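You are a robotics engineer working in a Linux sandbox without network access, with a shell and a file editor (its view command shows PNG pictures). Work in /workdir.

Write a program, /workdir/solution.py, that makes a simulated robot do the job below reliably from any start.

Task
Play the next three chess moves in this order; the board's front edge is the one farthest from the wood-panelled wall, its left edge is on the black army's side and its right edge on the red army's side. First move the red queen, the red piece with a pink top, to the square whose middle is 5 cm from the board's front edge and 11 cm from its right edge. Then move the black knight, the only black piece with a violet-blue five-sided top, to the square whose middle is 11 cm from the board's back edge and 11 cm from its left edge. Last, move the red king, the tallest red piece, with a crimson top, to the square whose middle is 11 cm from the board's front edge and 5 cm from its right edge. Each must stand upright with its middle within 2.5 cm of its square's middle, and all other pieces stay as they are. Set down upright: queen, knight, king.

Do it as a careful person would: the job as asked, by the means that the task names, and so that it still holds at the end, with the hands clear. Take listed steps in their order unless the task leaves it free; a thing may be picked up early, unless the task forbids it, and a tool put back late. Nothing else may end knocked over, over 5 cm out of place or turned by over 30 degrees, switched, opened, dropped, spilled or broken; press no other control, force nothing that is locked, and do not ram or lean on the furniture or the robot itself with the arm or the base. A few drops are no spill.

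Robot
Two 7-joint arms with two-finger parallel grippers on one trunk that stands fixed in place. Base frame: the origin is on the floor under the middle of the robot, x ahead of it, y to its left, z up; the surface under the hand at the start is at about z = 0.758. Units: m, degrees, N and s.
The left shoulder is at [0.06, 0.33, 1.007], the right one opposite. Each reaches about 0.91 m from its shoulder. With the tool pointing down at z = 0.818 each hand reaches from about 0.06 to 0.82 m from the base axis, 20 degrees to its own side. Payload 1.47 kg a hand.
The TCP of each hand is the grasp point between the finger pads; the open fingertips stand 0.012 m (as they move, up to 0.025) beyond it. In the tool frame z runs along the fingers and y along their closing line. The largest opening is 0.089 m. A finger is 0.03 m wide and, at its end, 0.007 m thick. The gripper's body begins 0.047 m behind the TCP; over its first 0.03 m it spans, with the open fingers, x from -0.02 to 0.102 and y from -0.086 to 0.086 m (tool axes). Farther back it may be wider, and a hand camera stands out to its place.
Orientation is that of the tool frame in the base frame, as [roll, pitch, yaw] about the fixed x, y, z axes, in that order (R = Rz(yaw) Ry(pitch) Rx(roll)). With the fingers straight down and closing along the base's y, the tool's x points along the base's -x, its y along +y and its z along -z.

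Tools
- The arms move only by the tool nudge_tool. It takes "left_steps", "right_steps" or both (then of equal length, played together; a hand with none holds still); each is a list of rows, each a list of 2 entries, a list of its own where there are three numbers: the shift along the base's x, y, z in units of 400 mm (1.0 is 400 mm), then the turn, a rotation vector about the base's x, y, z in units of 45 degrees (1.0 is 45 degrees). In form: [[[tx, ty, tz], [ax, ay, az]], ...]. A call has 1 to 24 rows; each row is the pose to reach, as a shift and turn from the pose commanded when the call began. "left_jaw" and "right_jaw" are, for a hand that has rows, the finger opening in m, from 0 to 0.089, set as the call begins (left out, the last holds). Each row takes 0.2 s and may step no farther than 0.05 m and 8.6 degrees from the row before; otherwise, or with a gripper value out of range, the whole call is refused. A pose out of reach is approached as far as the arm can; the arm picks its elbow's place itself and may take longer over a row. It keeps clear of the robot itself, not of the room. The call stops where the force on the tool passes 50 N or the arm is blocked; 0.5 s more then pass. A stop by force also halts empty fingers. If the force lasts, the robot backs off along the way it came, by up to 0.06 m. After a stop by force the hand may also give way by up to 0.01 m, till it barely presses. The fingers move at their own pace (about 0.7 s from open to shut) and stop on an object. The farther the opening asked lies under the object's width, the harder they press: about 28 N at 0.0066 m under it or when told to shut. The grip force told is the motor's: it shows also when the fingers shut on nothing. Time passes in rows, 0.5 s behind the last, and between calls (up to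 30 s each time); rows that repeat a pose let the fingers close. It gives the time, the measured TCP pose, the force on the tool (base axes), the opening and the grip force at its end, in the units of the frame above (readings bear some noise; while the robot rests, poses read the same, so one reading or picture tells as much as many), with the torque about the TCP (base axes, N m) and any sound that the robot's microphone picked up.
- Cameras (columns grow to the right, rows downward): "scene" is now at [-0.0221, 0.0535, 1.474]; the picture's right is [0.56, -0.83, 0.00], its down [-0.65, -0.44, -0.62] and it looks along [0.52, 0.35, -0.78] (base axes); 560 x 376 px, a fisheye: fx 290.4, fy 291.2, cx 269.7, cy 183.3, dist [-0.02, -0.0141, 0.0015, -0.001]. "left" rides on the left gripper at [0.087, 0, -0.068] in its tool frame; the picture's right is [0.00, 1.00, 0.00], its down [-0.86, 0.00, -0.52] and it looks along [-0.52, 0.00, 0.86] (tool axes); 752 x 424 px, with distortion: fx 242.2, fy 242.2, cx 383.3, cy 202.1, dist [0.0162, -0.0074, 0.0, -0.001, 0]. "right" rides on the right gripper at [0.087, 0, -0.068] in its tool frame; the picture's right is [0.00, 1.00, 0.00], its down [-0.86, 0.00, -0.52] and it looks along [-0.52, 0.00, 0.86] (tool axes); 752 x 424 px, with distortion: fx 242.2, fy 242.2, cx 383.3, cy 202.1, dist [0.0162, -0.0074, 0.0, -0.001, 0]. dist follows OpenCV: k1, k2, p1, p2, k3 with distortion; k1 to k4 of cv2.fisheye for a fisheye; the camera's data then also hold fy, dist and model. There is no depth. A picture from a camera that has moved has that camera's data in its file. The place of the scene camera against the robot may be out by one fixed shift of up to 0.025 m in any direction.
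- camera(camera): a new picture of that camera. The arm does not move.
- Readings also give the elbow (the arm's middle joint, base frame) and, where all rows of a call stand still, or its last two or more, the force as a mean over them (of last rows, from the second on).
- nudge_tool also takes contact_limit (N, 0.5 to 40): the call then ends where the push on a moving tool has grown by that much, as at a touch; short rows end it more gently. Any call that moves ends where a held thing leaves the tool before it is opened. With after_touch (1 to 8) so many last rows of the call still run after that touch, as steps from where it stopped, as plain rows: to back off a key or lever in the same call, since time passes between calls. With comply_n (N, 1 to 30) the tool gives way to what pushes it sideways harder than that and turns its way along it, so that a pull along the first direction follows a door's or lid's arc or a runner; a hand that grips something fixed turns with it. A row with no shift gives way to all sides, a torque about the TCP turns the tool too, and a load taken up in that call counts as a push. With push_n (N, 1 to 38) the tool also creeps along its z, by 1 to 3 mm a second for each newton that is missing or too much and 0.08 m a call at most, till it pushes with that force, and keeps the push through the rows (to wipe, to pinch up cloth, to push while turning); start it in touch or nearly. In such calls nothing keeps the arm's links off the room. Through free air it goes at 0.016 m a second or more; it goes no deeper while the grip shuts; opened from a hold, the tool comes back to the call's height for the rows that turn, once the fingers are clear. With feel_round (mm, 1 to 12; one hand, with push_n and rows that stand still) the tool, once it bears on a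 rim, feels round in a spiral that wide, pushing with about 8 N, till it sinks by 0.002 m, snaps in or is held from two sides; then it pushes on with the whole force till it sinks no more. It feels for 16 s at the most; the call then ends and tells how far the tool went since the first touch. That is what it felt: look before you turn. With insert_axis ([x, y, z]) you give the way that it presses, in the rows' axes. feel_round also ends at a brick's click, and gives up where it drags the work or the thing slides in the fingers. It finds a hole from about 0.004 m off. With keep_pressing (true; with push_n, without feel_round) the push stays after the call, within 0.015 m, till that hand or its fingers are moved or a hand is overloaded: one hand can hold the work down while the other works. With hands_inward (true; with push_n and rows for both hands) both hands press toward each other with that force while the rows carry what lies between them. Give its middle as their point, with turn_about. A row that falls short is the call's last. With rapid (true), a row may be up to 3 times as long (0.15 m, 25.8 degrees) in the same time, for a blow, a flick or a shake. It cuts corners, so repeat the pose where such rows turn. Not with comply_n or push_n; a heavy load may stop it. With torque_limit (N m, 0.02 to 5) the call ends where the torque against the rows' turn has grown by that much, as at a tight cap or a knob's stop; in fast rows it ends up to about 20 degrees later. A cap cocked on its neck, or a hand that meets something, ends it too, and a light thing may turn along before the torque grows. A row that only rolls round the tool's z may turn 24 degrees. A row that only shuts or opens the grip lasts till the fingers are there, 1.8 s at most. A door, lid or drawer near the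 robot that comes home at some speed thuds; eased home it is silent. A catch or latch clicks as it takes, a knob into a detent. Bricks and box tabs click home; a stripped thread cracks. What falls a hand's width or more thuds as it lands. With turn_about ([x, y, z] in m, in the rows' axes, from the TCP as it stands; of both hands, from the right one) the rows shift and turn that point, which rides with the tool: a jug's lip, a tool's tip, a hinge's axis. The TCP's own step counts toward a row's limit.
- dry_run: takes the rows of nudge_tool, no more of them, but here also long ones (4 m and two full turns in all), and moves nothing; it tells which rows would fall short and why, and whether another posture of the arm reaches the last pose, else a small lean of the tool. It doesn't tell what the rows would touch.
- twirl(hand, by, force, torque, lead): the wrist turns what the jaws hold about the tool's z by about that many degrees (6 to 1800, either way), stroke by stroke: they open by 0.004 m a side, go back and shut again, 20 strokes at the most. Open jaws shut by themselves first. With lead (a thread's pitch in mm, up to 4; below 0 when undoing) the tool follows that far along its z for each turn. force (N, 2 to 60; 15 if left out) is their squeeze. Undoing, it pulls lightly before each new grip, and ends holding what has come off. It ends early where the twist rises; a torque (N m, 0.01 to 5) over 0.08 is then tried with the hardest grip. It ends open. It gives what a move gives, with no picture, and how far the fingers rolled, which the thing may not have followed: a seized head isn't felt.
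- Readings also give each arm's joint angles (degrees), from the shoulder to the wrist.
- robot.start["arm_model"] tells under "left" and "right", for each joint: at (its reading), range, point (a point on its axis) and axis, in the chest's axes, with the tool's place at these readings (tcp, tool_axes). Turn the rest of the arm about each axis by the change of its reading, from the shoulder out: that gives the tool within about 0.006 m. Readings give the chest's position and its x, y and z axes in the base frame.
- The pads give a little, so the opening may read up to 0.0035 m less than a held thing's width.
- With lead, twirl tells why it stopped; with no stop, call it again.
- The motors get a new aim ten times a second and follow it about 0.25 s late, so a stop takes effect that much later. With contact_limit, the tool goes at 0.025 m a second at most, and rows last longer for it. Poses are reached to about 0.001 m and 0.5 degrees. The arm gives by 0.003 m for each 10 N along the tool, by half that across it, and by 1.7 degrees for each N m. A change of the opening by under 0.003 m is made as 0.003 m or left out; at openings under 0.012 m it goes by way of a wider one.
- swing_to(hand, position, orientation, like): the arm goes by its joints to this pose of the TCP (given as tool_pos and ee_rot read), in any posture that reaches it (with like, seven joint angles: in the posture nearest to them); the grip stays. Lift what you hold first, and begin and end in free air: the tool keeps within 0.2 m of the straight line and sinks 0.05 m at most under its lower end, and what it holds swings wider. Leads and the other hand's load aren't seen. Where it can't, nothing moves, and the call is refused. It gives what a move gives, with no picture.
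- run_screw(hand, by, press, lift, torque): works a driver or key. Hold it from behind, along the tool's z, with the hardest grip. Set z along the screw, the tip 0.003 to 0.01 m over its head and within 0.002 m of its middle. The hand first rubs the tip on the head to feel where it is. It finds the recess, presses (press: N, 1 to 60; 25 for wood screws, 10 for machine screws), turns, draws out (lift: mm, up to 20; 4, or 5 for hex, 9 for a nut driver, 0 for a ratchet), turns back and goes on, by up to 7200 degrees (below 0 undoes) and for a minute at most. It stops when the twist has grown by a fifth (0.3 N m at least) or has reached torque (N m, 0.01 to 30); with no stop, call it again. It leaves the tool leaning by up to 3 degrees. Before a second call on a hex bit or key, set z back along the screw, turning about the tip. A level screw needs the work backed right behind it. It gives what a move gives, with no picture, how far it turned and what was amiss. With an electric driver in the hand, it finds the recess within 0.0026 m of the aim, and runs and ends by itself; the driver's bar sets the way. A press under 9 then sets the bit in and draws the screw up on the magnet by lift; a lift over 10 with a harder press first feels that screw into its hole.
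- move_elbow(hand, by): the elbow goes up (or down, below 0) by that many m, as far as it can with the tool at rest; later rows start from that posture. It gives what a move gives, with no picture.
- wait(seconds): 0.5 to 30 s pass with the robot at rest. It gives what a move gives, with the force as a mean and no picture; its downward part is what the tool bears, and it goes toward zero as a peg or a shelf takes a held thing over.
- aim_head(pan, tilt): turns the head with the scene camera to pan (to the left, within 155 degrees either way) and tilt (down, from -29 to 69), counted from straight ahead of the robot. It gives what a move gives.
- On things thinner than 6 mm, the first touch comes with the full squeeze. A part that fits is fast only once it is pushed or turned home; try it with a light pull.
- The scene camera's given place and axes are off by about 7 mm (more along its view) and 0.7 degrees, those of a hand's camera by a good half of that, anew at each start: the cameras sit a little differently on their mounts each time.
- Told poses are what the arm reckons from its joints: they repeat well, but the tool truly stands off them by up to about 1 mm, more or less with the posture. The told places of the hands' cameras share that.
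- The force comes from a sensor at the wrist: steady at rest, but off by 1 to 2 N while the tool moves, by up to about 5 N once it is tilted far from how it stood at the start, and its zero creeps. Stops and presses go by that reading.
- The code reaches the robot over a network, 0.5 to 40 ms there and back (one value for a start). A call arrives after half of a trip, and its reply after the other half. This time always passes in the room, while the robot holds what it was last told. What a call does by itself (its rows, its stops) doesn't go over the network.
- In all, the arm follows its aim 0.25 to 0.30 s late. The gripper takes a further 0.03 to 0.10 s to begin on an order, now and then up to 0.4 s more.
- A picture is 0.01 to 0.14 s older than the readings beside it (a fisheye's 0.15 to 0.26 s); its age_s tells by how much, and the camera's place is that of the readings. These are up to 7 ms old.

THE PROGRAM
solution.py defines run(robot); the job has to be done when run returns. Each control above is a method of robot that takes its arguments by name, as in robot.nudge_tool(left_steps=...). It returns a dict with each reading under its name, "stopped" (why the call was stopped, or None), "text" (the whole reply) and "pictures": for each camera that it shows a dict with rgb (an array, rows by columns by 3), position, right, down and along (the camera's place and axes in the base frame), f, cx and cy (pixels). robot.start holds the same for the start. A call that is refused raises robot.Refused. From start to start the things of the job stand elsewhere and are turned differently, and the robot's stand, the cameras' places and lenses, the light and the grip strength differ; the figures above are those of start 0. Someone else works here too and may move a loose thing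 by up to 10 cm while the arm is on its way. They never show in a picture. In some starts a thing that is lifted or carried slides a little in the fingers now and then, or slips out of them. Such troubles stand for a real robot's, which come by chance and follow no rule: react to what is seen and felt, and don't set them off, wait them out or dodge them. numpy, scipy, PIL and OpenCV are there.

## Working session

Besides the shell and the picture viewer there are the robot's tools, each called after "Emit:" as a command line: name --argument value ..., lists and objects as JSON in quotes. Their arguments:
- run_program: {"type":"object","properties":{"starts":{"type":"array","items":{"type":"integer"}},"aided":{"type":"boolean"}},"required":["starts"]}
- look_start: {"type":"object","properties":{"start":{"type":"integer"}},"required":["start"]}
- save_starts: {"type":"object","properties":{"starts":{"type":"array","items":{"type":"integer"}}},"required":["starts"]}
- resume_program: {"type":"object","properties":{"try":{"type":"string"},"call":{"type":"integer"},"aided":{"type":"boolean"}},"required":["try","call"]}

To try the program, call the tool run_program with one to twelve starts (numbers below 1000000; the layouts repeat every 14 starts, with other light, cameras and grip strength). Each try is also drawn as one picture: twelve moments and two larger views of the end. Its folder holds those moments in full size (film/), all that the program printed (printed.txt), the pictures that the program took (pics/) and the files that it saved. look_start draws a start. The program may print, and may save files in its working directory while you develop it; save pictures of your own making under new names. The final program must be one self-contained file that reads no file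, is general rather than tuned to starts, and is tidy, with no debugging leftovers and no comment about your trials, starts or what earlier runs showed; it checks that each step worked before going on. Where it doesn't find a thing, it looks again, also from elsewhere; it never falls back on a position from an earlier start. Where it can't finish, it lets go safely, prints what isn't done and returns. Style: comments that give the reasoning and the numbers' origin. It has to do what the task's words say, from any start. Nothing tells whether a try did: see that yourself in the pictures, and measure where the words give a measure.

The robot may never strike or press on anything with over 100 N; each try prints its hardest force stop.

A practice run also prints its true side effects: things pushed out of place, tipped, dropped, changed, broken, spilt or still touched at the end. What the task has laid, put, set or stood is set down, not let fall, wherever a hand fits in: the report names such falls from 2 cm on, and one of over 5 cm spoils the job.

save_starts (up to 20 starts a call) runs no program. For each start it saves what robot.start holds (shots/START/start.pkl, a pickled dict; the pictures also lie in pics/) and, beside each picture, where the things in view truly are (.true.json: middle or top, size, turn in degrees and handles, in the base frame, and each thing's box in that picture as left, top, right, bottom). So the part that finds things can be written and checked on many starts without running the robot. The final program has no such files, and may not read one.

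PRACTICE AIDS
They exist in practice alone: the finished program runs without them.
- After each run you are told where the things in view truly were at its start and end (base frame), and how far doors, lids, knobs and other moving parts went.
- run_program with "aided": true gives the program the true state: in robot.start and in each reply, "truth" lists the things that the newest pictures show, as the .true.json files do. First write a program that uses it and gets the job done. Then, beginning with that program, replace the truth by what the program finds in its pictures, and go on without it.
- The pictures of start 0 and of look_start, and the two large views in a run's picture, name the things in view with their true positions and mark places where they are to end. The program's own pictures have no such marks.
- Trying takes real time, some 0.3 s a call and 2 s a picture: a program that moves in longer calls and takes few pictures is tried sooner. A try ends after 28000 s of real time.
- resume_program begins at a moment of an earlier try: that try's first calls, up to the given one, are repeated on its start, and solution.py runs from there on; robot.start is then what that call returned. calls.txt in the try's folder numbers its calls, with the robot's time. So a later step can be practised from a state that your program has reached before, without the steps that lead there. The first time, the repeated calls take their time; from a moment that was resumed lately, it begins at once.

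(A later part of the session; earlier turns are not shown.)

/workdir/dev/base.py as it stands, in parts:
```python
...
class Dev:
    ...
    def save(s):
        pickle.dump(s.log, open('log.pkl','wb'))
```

```bash
cd /workdir; ls runs/002_start2 runs/002_start2/*/; cut -c1-330 runs/002_start2/printed.txt | head -150; cat runs/002_start2/calls.txt | cut -c1-150 | head -20
```

```text
runs/002_start2:
calls.txt
film
film.png
log.pkl
pics
printed.txt
solution.py

runs/002_start2/film/:
00_0s.png
01_6s.png
02_11s.png
03_17s.png
04_23s.png
05_29s.png
06_42s.png
07_49s.png
08_55s.png
09_61s.png
10_67s.png
11_70s.png

runs/002_start2/pics/:
000_left.json
000_left.png
000_right.json
000_right.png
000_scene.json
000_scene.png
009_right.json
009_right.png
012_right.json
012_right.png
014_right.json
014_right.png
017_right.json
017_right.png
019_right.json
019_right.png
020_right.json
020_right.png
025_right.json
025_right.png
028_right.json
028_right.png
031_right.json
031_right.png
035_right.json
035_right.png
go left [0.5 0.3 1. ] 11 rows -> [0.5, 0.3001, 1.0002] [-179.9, 0.0, -95.0] [20.6, -7.0, -15.9, 118.8, -2.1, 67.8, -89.4] None F [0.5, -0.8, 0.2] w 0.0888 t 2.8 [] 3.55
go left [0.5 0.3 1. ] 11 rows -> [0.5002, 0.3002, 1.0001] [180.0, -0.1, -9.9] [15.1, -6.8, -10.7, 118.8, -1.3, 67.8, -5.0] None F [0.1, -0.2, -0.2] w 0.0888 t 5.6 [] 3.15
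go right [ 0.5 -0.3  1. ] 11 rows -> [0.4995, -0.2997, 1.0002] [-179.8, 0.0, 94.6] [75.9, -17.3, -65.2, 118.0, -16.7, 70.5, -77.1] None F [-0.2, 0.2, 0.1] w 0.0888 t 8.3 [] 3.8
go right [ 0.5 -0.3  1. ] 11 rows -> [0.5, -0.2999, 0.9999] [179.8, 0.0, 10.2] [61.0, -11.4, -53.2, 118.6, -10.0, 68.6, 1.9] None F [0.0, 0.1, -0.2] w 0.0888 t 11.1 [] 2.84
time: 11.1
left_tool_pos: [0.5003, 0.3003, 1.0001]
left_ee_rot: [-180.0, -0.1, -10.1]
left_contact_force: [0.2, -0.1, 0.2]
left_moment: [0.02, 0.02, 0.0]
left_width: 0.0888
left_grip_force: 0.1
left_joint angles: [15.1, -6.8, -10.7, 118.8, -1.3, 67.8, -5.2]
left_elbow: [0.0791, 0.335, 1.304]
right_tool_pos: [0.5, -0.2999, 0.9999]
right_ee_rot: [179.8, 0.0, 10.2]
right_contact_force: [0.0, 0.1, -0.2]
right_moment: [-0.01, 0.01, 0.0]
right_width: 0.0888
right_grip_force: 0.0
right_joint angles: [61.0, -11.4, -53.2, 118.6, -10.0, 68.6, 1.9]
right_elbow: [0.0841, -0.374, 1.2998]
right joints allow a turn about the tool's z of: [180.0, -210.0]
chest position: [-0.0002, -0.0001, 1.0071]
chest axes: [[1.0, 0.0, 0.0], [0.0, 1.0, 0.0], [0.0, 0.0, 1.0]]
head pan, tilt: [3.8, 52.9]
{'stopped': None, 'text': 'right hand would fall short: row 2 (row 2: the arm is stretched; short by 0.126 m and 0.0 degrees; no clear posture reaches the last pose from here)', 'right hand would fall short': 'row 2 (row 2: the arm is stretched; short by 0.126 m and 0.0 degrees; no clear posture reaches the last pose from here)'
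go right [ 0.66 -0.01  0.97] 9 rows -> [0.6606, -0.0118, 0.9707] [-180.0, -20.0, 20.0] [58.6, 32.5, -39.0, 86.1, 22.9, 49.0, -4.5] None F [-0.1, -0.2, -0.2] w 0.0888 t 14.3 [] 3.14
snap ['stopped', 'text', 'taken', 'truth', 'pictures'] 1.84
go right [ 0.66 -0.08  0.92] 8 rows -> [0.6594, -0.0789, 0.9191] [-180.0, -9.9, 80.3] [36.6, 36.1, -23.4, 78.5, 24.7, 65.0, -72.5] None F [-0.2, 0.3, -0.4] w 0.0888 t 17.3 [] 3.24
snap ['stopped', 'text', 'taken', 'truth', 'pictures'] 2.3
go right [0.66 0.02 0.92] 16 rows -> [0.66, 0.0203, 0.92] [179.8, -10.4, -40.0] [55.0, 56.4, -46.6, 53.3, 28.4, 77.6, 60.6] None F [-0.4, -0.1, -0.1] w 0.0888 t 21.1 [] 4.15
snap ['stopped', 'text', 'taken', 'truth', 'pictures'] 1.23
go right [ 0.62 -0.05  0.92] 8 rows -> [0.6202, -0.05, 0.9208] [-179.8, 0.3, 20.0] [52.0, 38.6, -37.1, 77.6, 23.6, 71.8, -6.4] None F [-0.2, 0.1, -0.1] w 0.0888 t 23.4 [] 1.95
snap ['stopped', 'text', 'taken', 'truth', 'pictures'] 1.83
go right [ 0.7  -0.05  0.92] 5 rows -> [0.7005, -0.0506, 0.9194] [-180.0, -35.1, 20.0] [54.4, 33.2, -33.5, 100.2, 36.8, 19.0, -20.6] None F [-0.3, 0.1, -0.2] w 0.0888 t 25.0 [] 1.66
snap ['stopped', 'text', 'taken', 'truth', 'pictures'] 1.26
taken
go right [ 0.5  -0.25  0.9 ] 8 rows -> [0.4993, -0.249, 0.9002] [-179.9, -0.1, 0.1] [72.8, 0.6, -62.5, 128.3, 0.9, 51.3, 9.7] None F [-0.7, 0.2, -0.1] w 0.0888 t 27.3 [] 2.86
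go right [ 0.45 -0.25  0.9 ] 2 rows -> [0.4504, -0.2505, 0.8997] [-179.9, -0.1, 0.1] [70.1, -15.8, -56.9, 137.6, -16.7, 52.2, 24.5] None F [-0.2, 0.2, -0.1] w 0.0599 t 28.2 [] 1.49
snap ['stopped', 'text', 'taken', 'truth', 'pictures'] 2.04
go right [ 0.45 -0.25  0.9 ] 1 rows -> [0.4501, -0.2499, 0.8994] [179.6, -0.1, 0.0] [70.1, -15.5, -56.6, 137.5, -16.9, 52.4, 24.9] None F [-0.2, 0.1, 0.0] w 0.03 t 30.6 [] 1.81
snap ['stopped', 'text', 'taken', 'truth', 'pictures'] 1.44
go right [ 0.45 -0.25  0.9 ] 1 rows -> [0.4502, -0.25, 0.9009] [-179.9, 0.5, 0.0] [70.4, -15.4, -57.1, 137.0, -15.9, 53.0, 24.0] None F [-0.1, 0.1, -0.1] w 0.02 t 33.0 [] 1.64
snap ['stopped', 'text', 'taken', 'truth', 'pictures'] 1.19
go right [ 0.45 -0.25  0.9 ] 1 rows -> [0.4499, -0.2499, 0.8999] [-179.9, -0.1, 0.0] [70.0, -15.8, -56.7, 137.6, -16.6, 52.3, 24.5] None F [-0.1, -0.1, 0.0] w 0.0 t 35.4 [] 1.39
snap ['stopped', 'text', 'taken', 'truth', 'pictures'] 1.08
go right [ 0.56 -0.25  0.8 ] 4 rows -> [0.5602, -0.2502, 0.8] [-180.0, -0.2, -0.3] [55.4, 30.7, -48.9, 118.4, 32.8, 45.0, -13.3] None F [0.1, 0.5, -0.1] w 0.02 t 37.9 [] 1.69
go right [ 0.56  -0.25   0.776] 24 rows -> [0.5595, -0.25, 0.7835] [-180.0, -0.3, -0.3] [53.8, 32.4, -46.7, 118.6, 34.7, 43.1, -14.5] stopped in row 18 (right hand): the force on the tool changed by as much as was asked; the commanded pose now lies on the row's line, as far along as the tool got F [-0.2, -0.1, 0.2] w 0.02 t 42.1
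time: 42.1
left_tool_pos: [0.5002, 0.3001, 1.0001]
left_ee_rot: [-180.0, -0.1, -10.1]
left_contact_force: [0.3, -0.2, 0.3]
left_moment: [0.04, 0.04, 0.0]
left_width: 0.0888
left_grip_force: 0.0
left_joint angles: [15.1, -6.8, -10.7, 118.8, -1.3, 67.8, -5.2]
left_elbow: [0.079, 0.3352, 1.3039]
right_tool_pos: [0.5595, -0.25, 0.7835]
right_ee_rot: [-180.0, -0.3, -0.3]
right_contact_force: [-0.2, -0.1, 0.2]
right_moment: [0.01, -0.03, 0.01]
right_width: 0.02
right_grip_force: 0.2
right_joint angles: [53.8, 32.4, -46.7, 118.6, 34.7, 43.1, -14.5]
right_elbow: [0.2019, -0.201, 1.235]
right joints allow a turn about the tool's z of: [210.0, -220.0]
chest position: [-0.0002, -0.0001, 1.0071]
chest axes: [[1.0, 0.0, 0.0], [0.0, 1.0, 0.0], [0.0, 0.0, 1.0]]
head pan, tilt: [3.8, 52.9]
stopped in row 18 (right hand): the force on the tool changed by as much as was asked; the commanded pose now lies on the row's line, as far along as the tool got
[-0.1, 0.1, 0.2] [0.5595, -0.25, 0.7835]
go right [ 0.56 -0.25  0.8 ] 1 rows -> [0.5602, -0.2499, 0.7999] [179.9, 0.2, 0.2] [54.7, 30.7, -48.3, 117.9, 32.2, 45.5, -13.3] None F [-0.1, 0.0, -0.1] w 0.03 t 44.4 [] 1.6
go right [ 0.56  -0.25   0.776] 24 rows -> [0.5599, -0.2503, 0.7834] [179.9, 0.2, 0.2] [53.1, 32.4, -46.2, 118.1, 34.1, 43.7, -14.6] stopped in row 19 (right hand): the force on the tool changed by as much as was asked; the commanded pose now lies on the row's line, as far along as the tool got F [0.0, 0.1, 0.1] w 0.03 t 48.7 []
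time: 48.7
left_tool_pos: [0.5002, 0.3001, 1.0001]
left_ee_rot: [-180.0, -0.1, -10.1]
left_contact_force: [0.4, -0.2, 0.1]
left_moment: [0.04, 0.05, 0.0]
left_width: 0.0888
left_grip_force: 0.0
left_joint angles: [15.1, -6.8, -10.7, 118.8, -1.3, 67.8, -5.2]
left_elbow: [0.079, 0.3352, 1.3039]
right_tool_pos: [0.5599, -0.2503, 0.7834]
right_ee_rot: [179.9, 0.2, 0.2]
right_contact_force: [0.0, 0.1, 0.1]
right_moment: [-0.01, 0.0, 0.02]
right_width: 0.03
right_grip_force: 0.1
right_joint angles: [53.1, 32.4, -46.2, 118.1, 34.1, 43.7, -14.6]
right_elbow: [0.2031, -0.203, 1.235]
right joints allow a turn about the tool's z of: [210.0, -220.0]
chest position: [-0.0002, -0.0001, 1.0071]
chest axes: [[1.0, 0.0, 0.0], [0.0, 1.0, 0.0], [0.0, 0.0, 1.0]]
head pan, tilt: [3.8, 52.9]
stopped in row 19 (right hand): the force on the tool changed by as much as was asked; the commanded pose now lies on the row's line, as far along as the tool got
[-0.1, 0.1, 0.1] [0.56, -0.2503, 0.7834]
go right [ 0.56 -0.25  0.8 ] 1 rows -> [0.56, -0.2501, 0.7995] [179.9, -0.2, -0.4] [54.6, 30.3, -48.0, 118.5, 32.0, 44.7, -12.7] None F [0.1, -0.1, -0.1] w 0.05 t 50.5 [] 0.88
go right [ 0.56  -0.25   0.776] 24 rows -> [0.56, -0.2493, 0.7813] [-180.0, -0.1, 0.2] [52.7, 32.3, -45.5, 118.5, 34.0, 42.8, -14.5] stopped in row 21 (right hand): the force on the tool changed by as much as was asked; the commanded pose now lies on the row's line, as far along as the tool got F [0.0, 0.2, 0.3] w 0.05 t 55.2 []
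time: 55.2
left_tool_pos: [0.5002, 0.3001, 1.0001]
left_ee_rot: [-180.0, -0.1, -10.1]
left_contact_force: [0.3, -0.3, 0.2]
left_moment: [0.05, 0.05, 0.0]
left_width: 0.0888
left_grip_force: 0.1
left_joint angles: [15.1, -6.8, -10.7, 118.8, -1.3, 67.8, -5.2]
left_elbow: [0.079, 0.3352, 1.3039]
right_tool_pos: [0.56, -0.2493, 0.7813]
right_ee_rot: [-180.0, -0.1, 0.2]
right_contact_force: [0.0, 0.2, 0.3]
right_moment: [-0.03, 0.0, 0.01]
right_width: 0.05
right_grip_force: 0.1
right_joint angles: [52.7, 32.3, -45.5, 118.5, 34.0, 42.8, -14.5]
right_elbow: [0.204, -0.203, 1.235]
right joints allow a turn about the tool's z of: [210.0, -220.0]
chest position: [-0.0002, -0.0001, 1.0071]
chest axes: [[1.0, 0.0, 0.0], [0.0, 1.0, 0.0], [0.0, 0.0, 1.0]]
head pan, tilt: [3.8, 52.9]
stopped in row 21 (right hand): the force on the tool changed by as much as was asked; the commanded pose now lies on the row's line, as far along as the tool got
[0.0, 0.1, 0.1] [0.56, -0.2493, 0.7813]
go right [ 0.56 -0.25  0.82] 2 rows -> [0.5603, -0.2501, 0.8191] [-179.7, -14.7, 0.1] [61.8, 21.0, -50.4, 131.8, 33.2, 23.2, -14.1] None F [-0.2, 0.2, -0.1] w 0.02 t 57.3 [] 0.93
go right [ 0.56  -0.25   0.798] 1 rows -> [0.5594, -0.2504, 0.7981] [179.8, -15.2, -0.2] [58.3, 23.7, -45.6, 132.0, 37.5, 19.8, -16.6] None F [-0.1, 0.1, -0.4] w 0.02 t 58.0 [] 0.89
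go right [ 0.56  -0.25   0.776] 22 rows -> [0.56, -0.2505, 0.7868] [179.9, -15.2, -0.1] [55.5, 25.1, -42.3, 131.6, 40.1, 18.5, -18.8] stopped in row 14 (right hand): the force on the tool changed by as much as was asked; the commanded pose now lies on the row's line, as far along as the tool got F [0.1, 0.1, 0.3] w 0.02 t 61.4 [
[0.1, 0.2, 0.0] [0.5602, -0.2503, 0.7868]
go right [ 0.56 -0.25  0.82] 2 rows -> [0.5593, -0.2493, 0.8202] [-179.8, -29.9, -0.1] [47.4, 16.3, -27.9, 140.2, 51.9, -4.2, -30.3] None F [-0.1, 0.2, -0.2] w 0.02 t 63.4 [] 1.24
go right [ 0.56  -0.25   0.798] 1 rows -> [0.5607, -0.2508, 0.7977] [-179.9, -29.9, -0.1] [28.2, 18.9, -7.6, 138.6, 56.0, -9.8, -35.9] None F [0.0, 0.1, 0.3] w 0.02 t 64.3 [] 1.22
go right [ 0.56  -0.25   0.776] 22 rows -> [0.5604, -0.2502, 0.7875] [-179.9, -29.9, -0.1] [21.0, 20.5, -0.2, 138.6, 54.2, -12.4, -35.2] stopped in row 13 (right hand): the force on the tool changed by as much as was asked; the commanded pose now lies on the row's line, as far along as the tool got F [-0.2, 0.1, 0.7] w 0.02 t 67
[-0.2, 0.0, 0.5] [0.5604, -0.2502, 0.7875]
go right [ 0.5  -0.3   0.95] 5 rows -> [0.5, -0.3011, 0.9498] [-179.9, -0.4, 0.1] [109.3, 14.8, -109.7, 124.7, 16.1, 61.0, -9.1] None F [0.3, 0.4, 0.2] w 0.03 t 70.2 [] 1.72
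1 2.8 s nudge_tool
2 5.6 s nudge_tool
3 8.3 s nudge_tool
4 11.1 s nudge_tool
5 11.1 s dry_run
6 14.3 s nudge_tool
7 14.3 s camera
8 17.3 s nudge_tool
9 17.4 s camera
10 21.1 s nudge_tool
11 21.2 s camera
12 23.4 s nudge_tool
13 23.4 s camera
14 25.0 s nudge_tool
15 25.0 s camera
16 25.1 s camera
17 27.3 s nudge_tool
18 28.2 s nudge_tool
19 29.3 s wait
20 29.3 s camera
```

View /workdir/runs/002_start2/film.png

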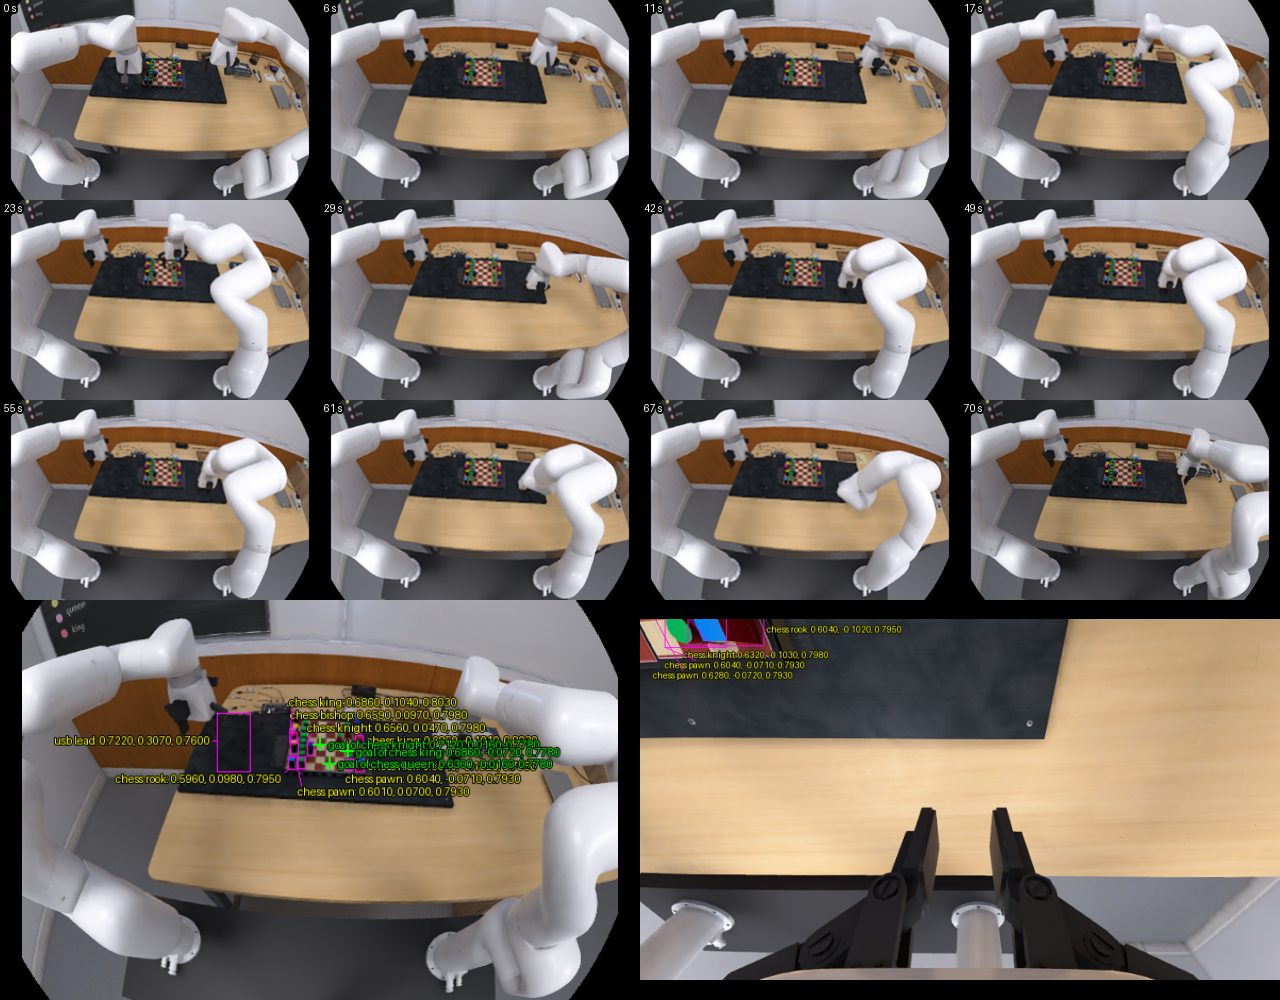

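```bash
cd /workdir; python3 -c "
import pickle, numpy as np
from PIL import Image
L=pickle.load(open('runs/002_start2/log.pkl','rb'))
W,H=752,424
M=Image.new('RGB',(W*2,H*5))
for i,l in enumerate(L):
    M.paste(Image.fromarray(l['pic']['rgb']),((i%2)*W,(i//2)*H))
    p=l['pic']; R=l['R']
    print(np.round(R.T@(p['position']-l['p']),4), np.round(R.T@p['along'],4), np.round(R.T@p['right'],4),p['age_s'],p['f'],p['cx'])
M.save('/tmp/a.png')
print(L[0]['truth'])
import glob
for s in range(14):
    d=pickle.load(open(f'shots/{s}/start.pkl','rb'))
    from scipy.spatial.transform import Rotation as Rot
    for h in ['left','right']:
        p=d['pictures'][h]; R=Rot.from_euler('xyz',d[h+'_ee_rot'],degrees=True).as_matrix()
        print(s,h,np.round(R.T@(p['position']-d[h+'_tool_pos']),4), np.round(R.T@p['along'],3),p['f'],p['cx'],p['cy'],p['dist'])
"
```

```text
[ 0.0871 -0.0003 -0.0669] [-0.5172  0.0015  0.8558] [-5.e-04  1.e+00 -2.e-03] 0.035 242.2 383.3
[ 0.0882 -0.0003 -0.0664] [-5.189e-01 -4.000e-04  8.548e-01] [-1.3e-03  1.0e+00 -3.0e-04] 0.045 242.2 383.3
[ 0.0872  0.0002 -0.0665] [-0.5163  0.0017  0.8564] [ 0.      1.     -0.0019] 0.018 242.2 383.3
[ 0.0874 -0.0004 -0.0663] [-5.186e-01  4.000e-04  8.550e-01] [-0.002   1.     -0.0019] 0.041 242.2 383.3
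[ 0.0868 -0.0004 -0.0668] [-0.518   0.0021  0.8554] [-3.0e-04  1.0e+00 -2.5e-03] 0.022 242.2 383.3
[ 0.0869 -0.0003 -0.0665] [-0.5169  0.0011  0.8561] [ 1.0e-04  1.0e+00 -1.3e-03] 0.021 242.2 383.3
[ 0.0871 -0.0001 -0.0668] [-0.5179  0.0011  0.8554] [ 4.e-04  1.e+00 -1.e-03] 0.046 242.2 383.3
[ 0.0872 -0.0002 -0.0666] [-0.5169  0.0015  0.856 ] [ 2.0e-04  1.0e+00 -1.5e-03] 0.028 242.2 383.3
[ 0.0872  0.0002 -0.0666] [-5.169e-01  2.000e-04  8.561e-01] [-0.0015  1.     -0.0011] 0.019 242.2 383.3
[{'name': 'chess queen', 'centre': [0.714, -0.102, 0.801], 'size': [0.021, 0.018, 0.046], 'yaw': -31.0, 'tilt': 0, 'foot_top_z': [0.778, 0.824]}, {'name': 'chess square g5', 'top': [0.63, -0.016, 0.778], 'size': [0.008, 0.008], 'yaw': -90.0}, {'name': 'chess knight', 'centre': [0.656, 0.047, 0.798], 'size': [0.021, 0.02, 0.04], 'yaw': -78.0, 'tilt': 0, 'foot_top_z': [0.778, 0.818]}, {'name': 'chess square d4', 'top': [0.712, 0.016, 0.778], 'size': [0.008, 0.008], 'yaw': -90.0}, {'name': 'chess king', 'centre': [0.685, -0.101, 0.803], 'size': [0.019, 0.019, 0.051], 'yaw': -48.0, 'tilt': 0, 'foot_top_z': [0.778, 0.829]}, {'name': 'chess square e7', 'top': [0.686, -0.072, 0.778], 'size': [0.008, 0.008], 'yaw': -90.0}, {'name': 'chess pawn', 'centre': [0.656, -0.071, 0.793], 'size': [0.018, 0.018, 0.03], 'yaw': -35.0, 'tilt': 0, 'foot_top_z': [0.778, 0.807]}, {'name': 'chess pawn', 'centre': [0.716, -0.042, 0.793], 'size': [0.018, 0.018, 0.03], 'yaw': -96.0, 'tilt': 0, 'foot_top_z': [0.778, 0.807]}, {'name': 'chess pawn', 'centre': [0.628, -0.072, 0.793], 'size': [0.018, 0.018, 0.03], 'yaw': -140.0, 'tilt': 0, 'foot_top_z': [0.778, 0.807]}, {'name': 'chess bishop', 'centre': [0.657, -0.1, 0.798], 'size': [0.018, 0.018, 0.04], 'yaw': -4.0, 'tilt': 0, 'foot_top_z': [0.778, 0.818]}, {'name':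 'chess pawn', 'centre': [0.604, -0.071, 0.793], 'size': [0.018, 0.018, 0.03], 'yaw': -98.0, 'tilt': 0, 'foot_top_z': [0.778, 0.807]}, {'name': 'chess pawn', 'centre': [0.654, 0.072, 0.793], 'size': [0.018, 0.018, 0.03], 'yaw': -60.0, 'tilt': 0, 'foot_top_z': [0.778, 0.807]}, {'name': 'chess pawn', 'centre': [0.681, 0.071, 0.793], 'size': [0.018, 0.018, 0.03], 'yaw': 0.0, 'tilt': 0, 'foot_top_z': [0.778, 0.807]}, {'name': 'chess knight', 'centre': [0.632, -0.103, 0.798], 'size': [0.021, 0.02, 0.04], 'yaw': -60.0, 'tilt': 0, 'foot_top_z': [0.778, 0.819]}, {'name': 'chess pawn', 'centre': [0.627, 0.07, 0.793], 'size': [0.018, 0.018, 0.03], 'yaw': 60.0, 'tilt': 0, 'foot_top_z': [0.778, 0.807]}, {'name': 'chess pawn', 'centre': [0.708, 0.07, 0.793], 'size': [0.018, 0.018, 0.03], 'yaw': 30.0, 'tilt': 0, 'foot_top_z': [0.778, 0.807]}]
0 left [ 0.0862  0.0001 -0.0666] [-0.518  0.002  0.856] 242.2 383.3 202.1 [ 0.0162 -0.0074  0.     -0.001   0.    ]
0 right [ 0.0858 -0.     -0.0672] [-0.518  0.002  0.856] 242.2 383.3 202.1 [ 0.0162 -0.0074  0.     -0.001   0.    ]
1 left [ 0.0866 -0.0002 -0.0671] [-0.517 -0.     0.856] 242.2 383.3 202.1 [ 0.0162 -0.0074  0.     -0.001   0.    ]
1 right [ 0.0867 -0.0006 -0.0671] [-0.518 -0.     0.856] 242.2 383.3 202.1 [ 0.0162 -0.0074  0.     -0.001   0.    ]
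2 left [ 0.0868  0.0005 -0.067 ] [-0.516 -0.002  0.857] 242.2 383.3 202.1 [ 0.0162 -0.0074  0.     -0.001   0.    ]
2 right [ 0.0882  0.0001 -0.0669] [-0.516 -0.002  0.857] 242.2 383.3 202.1 [ 0.0162 -0.0074  0.     -0.001   0.    ]
3 left [ 0.0868 -0.0006 -0.0667] [-0.516 -0.002  0.856] 242.2 383.3 202.1 [ 0.0162 -0.0074  0.     -0.001   0.    ]
3 right [ 0.0864 -0.0007 -0.0671] [-0.516 -0.001  0.856] 242.2 383.3 202.1 [ 0.0162 -0.0074  0.     -0.001   0.    ]
4 left [ 0.0868  0.0003 -0.0667] [-0.517 -0.002  0.856] 242.2 383.3 202.1 [ 0.0162 -0.0074  0.     -0.001   0.    ]
4 right [ 0.0873  0.0003 -0.067 ] [-0.517 -0.001  0.856] 242.2 383.3 202.1 [ 0.0162 -0.0074  0.     -0.001   0.    ]
5 left [ 0.0865  0.0003 -0.0668] [-0.516 -0.002  0.856] 242.2 383.3 202.1 [ 0.0162 -0.0074  0.     -0.001   0.    ]
5 right [ 0.0866  0.0005 -0.0675] [-0.517 -0.002  0.856] 242.2 383.3 202.1 [ 0.0162 -0.0074  0.     -0.001   0.    ]
6 left [ 0.0868 -0.     -0.0664] [-0.516  0.001  0.856] 242.2 383.3 202.1 [ 0.0162 -0.0074  0.     -0.001   0.    ]
6 right [ 0.0873  0.0003 -0.0667] [-0.517  0.     0.856] 242.2 383.3 202.1 [ 0.0162 -0.0074  0.     -0.001   0.    ]
7 left [ 0.0867 -0.0004 -0.0667] [-0.518  0.001  0.856] 242.2 383.3 202.1 [ 0.0162 -0.0074  0.     -0.001   0.    ]
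7 right [ 0.0863 -0.0006 -0.0671] [-0.517  0.     0.856] 242.2 383.3 202.1 [ 0.0162 -0.0074  0.     -0.001   0.    ]
8 left [ 0.0864 -0.0004 -0.067 ] [-0.516 -0.     0.856] 242.2 383.3 202.1 [ 0.0162 -0.0074  0.     -0.001   0.    ]
8 right [ 0.0867 -0.0003 -0.0676] [-0.516 -0.001  0.856] 242.2 383.3 202.1 [ 0.0162 -0.0074  0.     -0.001   0.    ]
9 left [ 0.0866 -0.0002 -0.0669] [-0.519 -0.001  0.855] 242.2 383.3 202.1 [ 0.0162 -0.0074  0.     -0.001   0.    ]
9 right [ 0.087  -0.0007 -0.0671] [-0.518 -0.     0.855] 242.2 383.3 202.1 [ 0.0162 -0.0074  0.     -0.001   0.    ]
10 left [ 0.0865 -0.0002 -0.067 ] [-0.516  0.001  0.857] 242.2 383.3 202.1 [ 0.0162 -0.0074  0.     -0.001   0.    ]
10 right [ 0.0863 -0.     -0.0673] [-0.516 -0.001  0.857] 242.2 383.3 202.1 [ 0.0162 -0.0074  0.     -0.001   0.    ]
11 left [ 0.0869 -0.0002 -0.0667] [-0.518  0.     0.856] 242.2 383.3 202.1 [ 0.0162 -0.0074  0.     -0.001   0.    ]
11 right [ 0.0871 -0.0003 -0.0666] [-0.518  0.     0.856] 242.2 383.3 202.1 [ 0.0162 -0.0074  0.     -0.001   0.    ]
12 left [ 0.0864 -0.0001 -0.0667] [-0.517  0.001  0.856] 242.2 383.3 202.1 [ 0.0162 -0.0074  0.     -0.001   0.    ]
12 right [ 0.0858 -0.0005 -0.0669] [-0.517  0.001  0.856] 242.2 383.3 202.1 [ 0.0162 -0.0074  0.     -0.001   0.    ]
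13 left [ 0.0866  0.0002 -0.0671] [-0.516 -0.     0.857] 242.2 383.3 202.1 [ 0.0162 -0.0074  0.     -0.001   0.    ]
13 right [ 0.087   0.0001 -0.0668] [-0.516 -0.     0.857] 242.2 383.3 202.1 [ 0.0162 -0.0074  0.     -0.001   0.    ]
```

View /tmp/a.png

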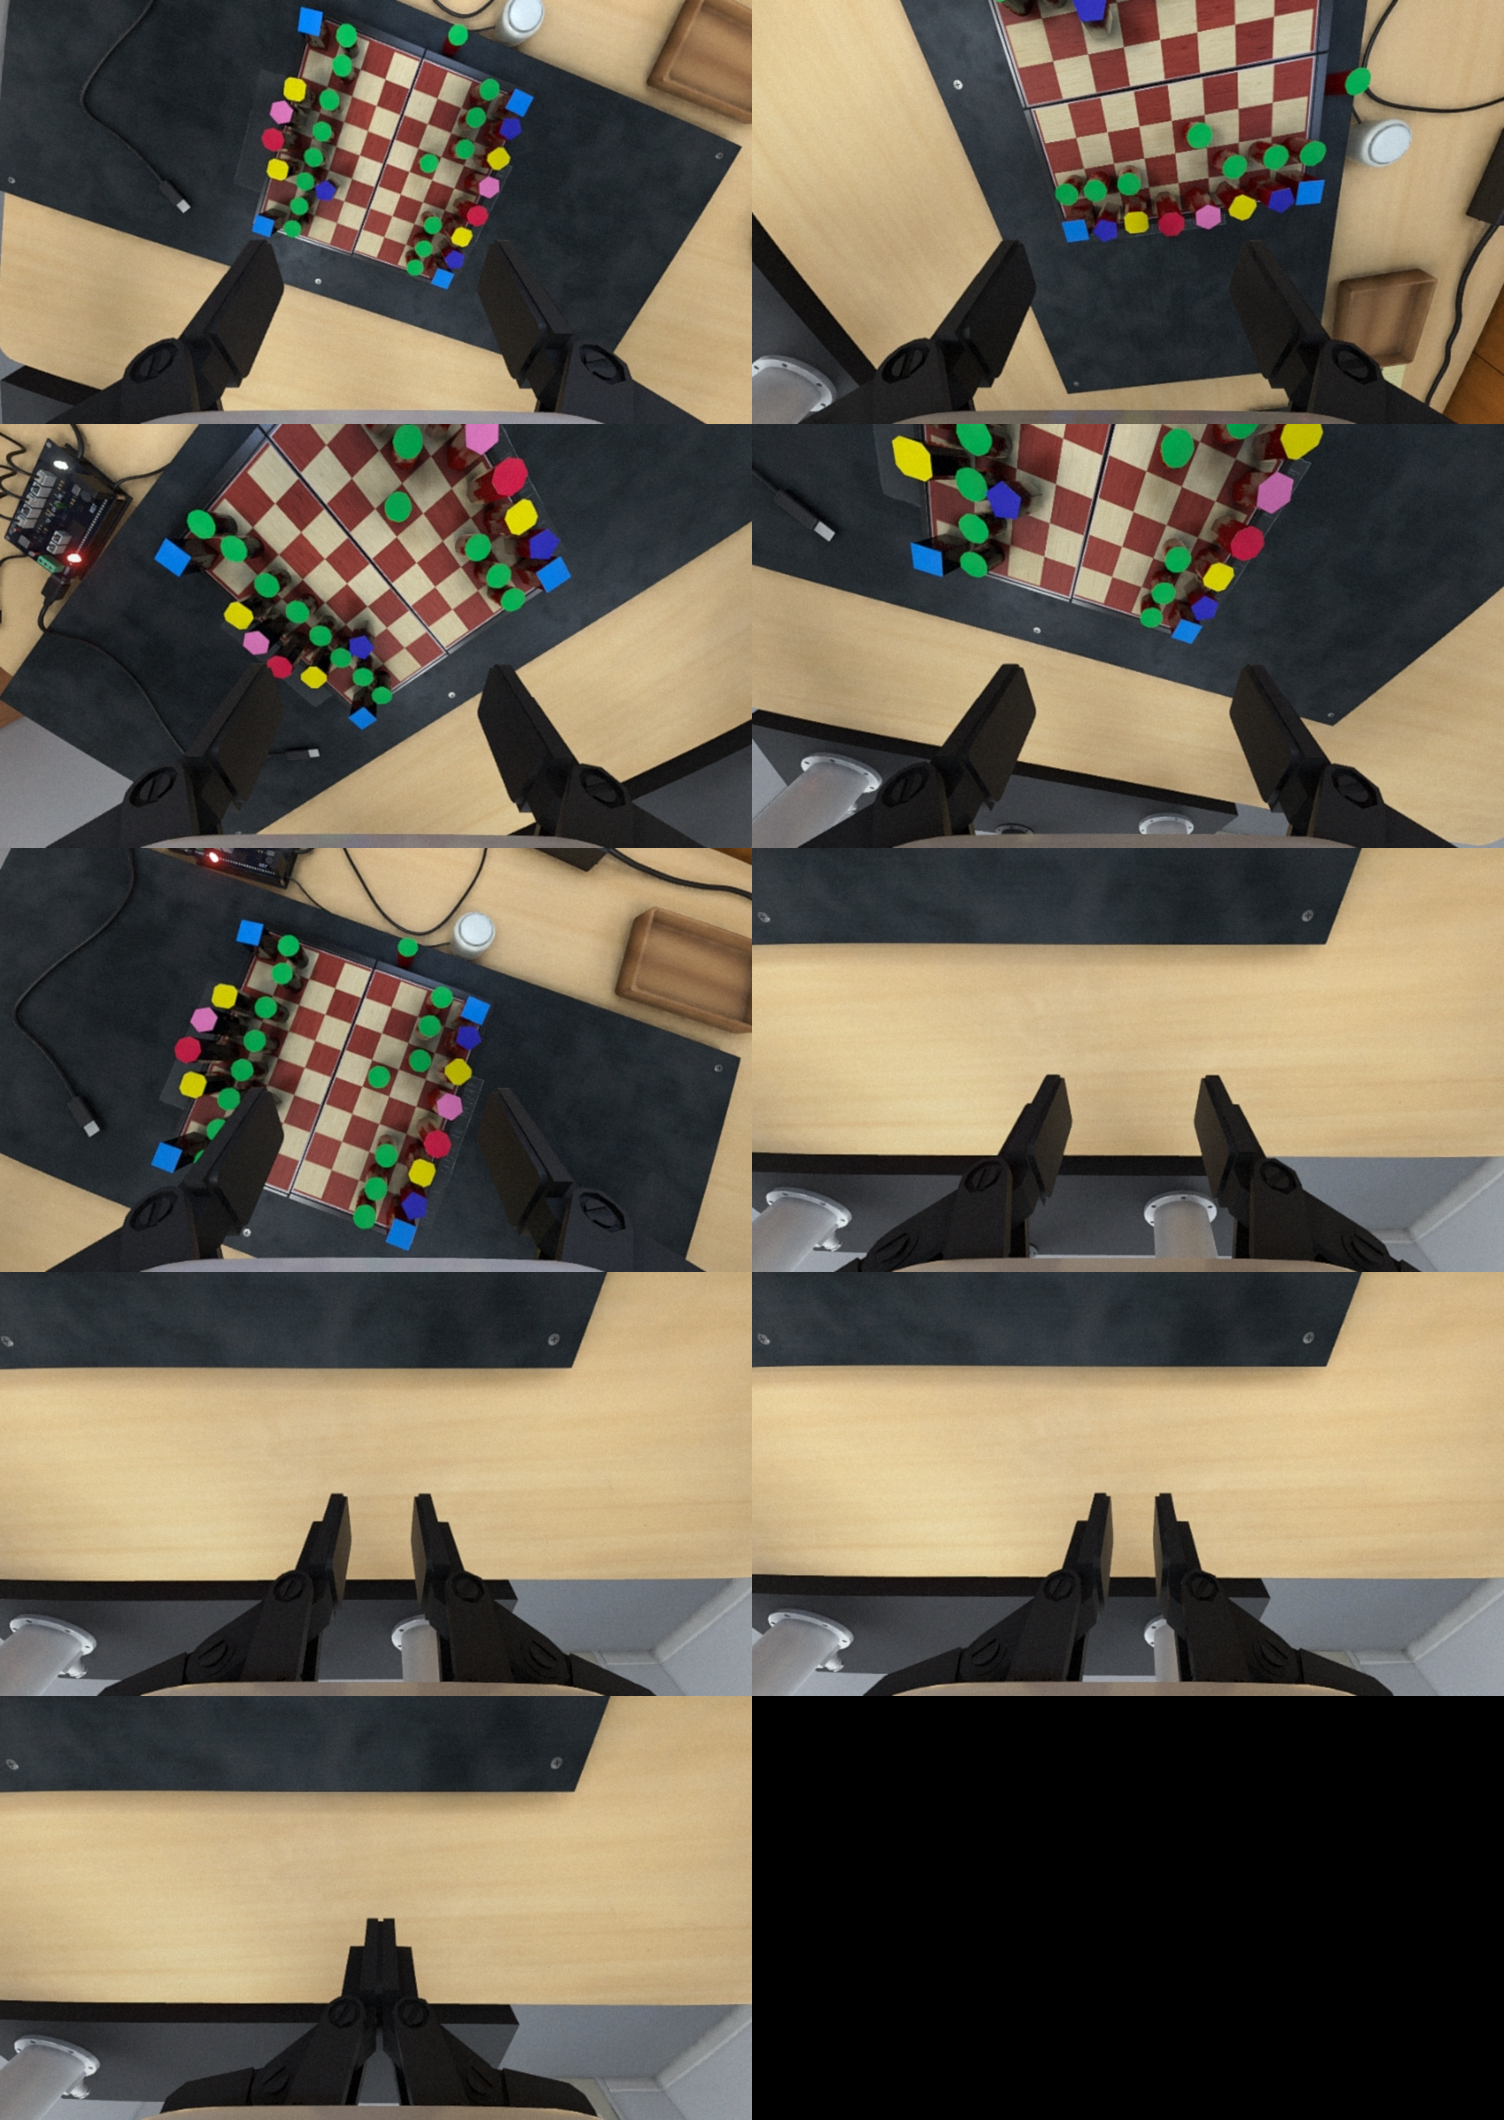

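```bash
cd /workdir; cat > solution.py <<'EOF'
import numpy as np, pickle, time
from scipy.spatial.transform import Rotation as Rot

def tool_R(yaw, lean=0.0):
    return Rot.from_euler('ZY', [yaw, -lean], degrees=True).as_matrix() @ np.diag([1.0, -1.0, -1.0])

class Hand:
    def __init__(s, robot, h):
        s.r=robot; s.h=h; s.last=robot.start; s.p,s.R=s.pose()
        s.sh=np.array([0.06,0.33 if h=='left' else -0.33,1.007])
    def pose(s):
        return np.array(s.last[s.h+'_tool_pos']), Rot.from_euler('xyz', s.last[s.h+'_ee_rot'], degrees=True).as_matrix()
    def go(s,p,R=None,jaw=None,step=0.045,**kw):
        if R is None: R=s.R
        d=np.array(p)-s.p; rv=Rot.from_matrix(R@s.R.T).as_rotvec(degrees=True)
        n=int(max(1,np.ceil(np.linalg.norm(d)/step),np.ceil(np.linalg.norm(rv)/8.4)))
        rows=[[list(d*(i/n)/0.4),list(rv*(i/n)/45)] for i in range(1,n+1)]
        a={s.h+'_steps':rows}
        if jaw is not None: a[s.h+'_jaw']=jaw
        s.last=s.r.nudge_tool(**a,**kw)
        s.p,s.R=np.array(p),R
        e1=s.pose()[0]-s.p
        s.last=s.r.wait(seconds=0.5)
        print('go',s.h,np.round(p,4),n,np.round(e1*1000,1),np.round((s.pose()[0]-s.p)*1000,1),s.last[s.h+'_joint angles'],s.last['stopped'])

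def run(robot):
    log=[]
    H={h:Hand(robot,h) for h in ('left','right')}
    for h,sg in (('left',1),('right',-1)):
        H[h].go([0.45,sg*0.33,1.02],tool_R(180+sg*90,0))
        H[h].go([0.45,sg*0.33,1.02],tool_R(0,15))
    robot.aim_head(pan=0,tilt=45); robot.wait(seconds=0.5)
    r=robot.camera(camera='scene')
    log.append(dict(hand='scene',pic=dict(r['pictures']['scene']),truth=r['truth']))
    g=[t for t in r['truth'] if 'g5' in t['name']][0]['top']
    c=np.array([0.70,g[1]+0.016,0.80])
    for h,sg in (('left',1),('right',-1)):
        hd=H[h]
        rad=np.degrees(np.arctan2(*(c-hd.sh)[1::-1]))
        for (dy,lean,dist) in [(0,25,0.27),(55,15,0.25),(0,45,0.23),(-55,15,0.25),(0,8,0.22)]:
            R=tool_R(rad+dy,lean)
            ray=R@np.array([-np.sin(np.radians(19)),0,np.cos(np.radians(19))])
            p=c-dist*ray-R@np.array([0.087,0,-0.067])
            hd.go(p,R)
            r=robot.camera(camera=h)
            pp,RR=hd.pose()
            log.append(dict(hand=h,p=pp,R=RR,pic=dict(r['pictures'][h]),truth=r['truth']))
        hd.go([0.45,sg*0.33,1.02],tool_R(0,15))
        r=robot.camera(camera=h); pp,RR=hd.pose()
        log.append(dict(hand=h+'_park',p=pp,R=RR,pic=dict(r['pictures'][h]),truth=r['truth']))
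    pickle.dump(log,open('log.pkl','wb'))
EOF
```

```text
(no output)
```

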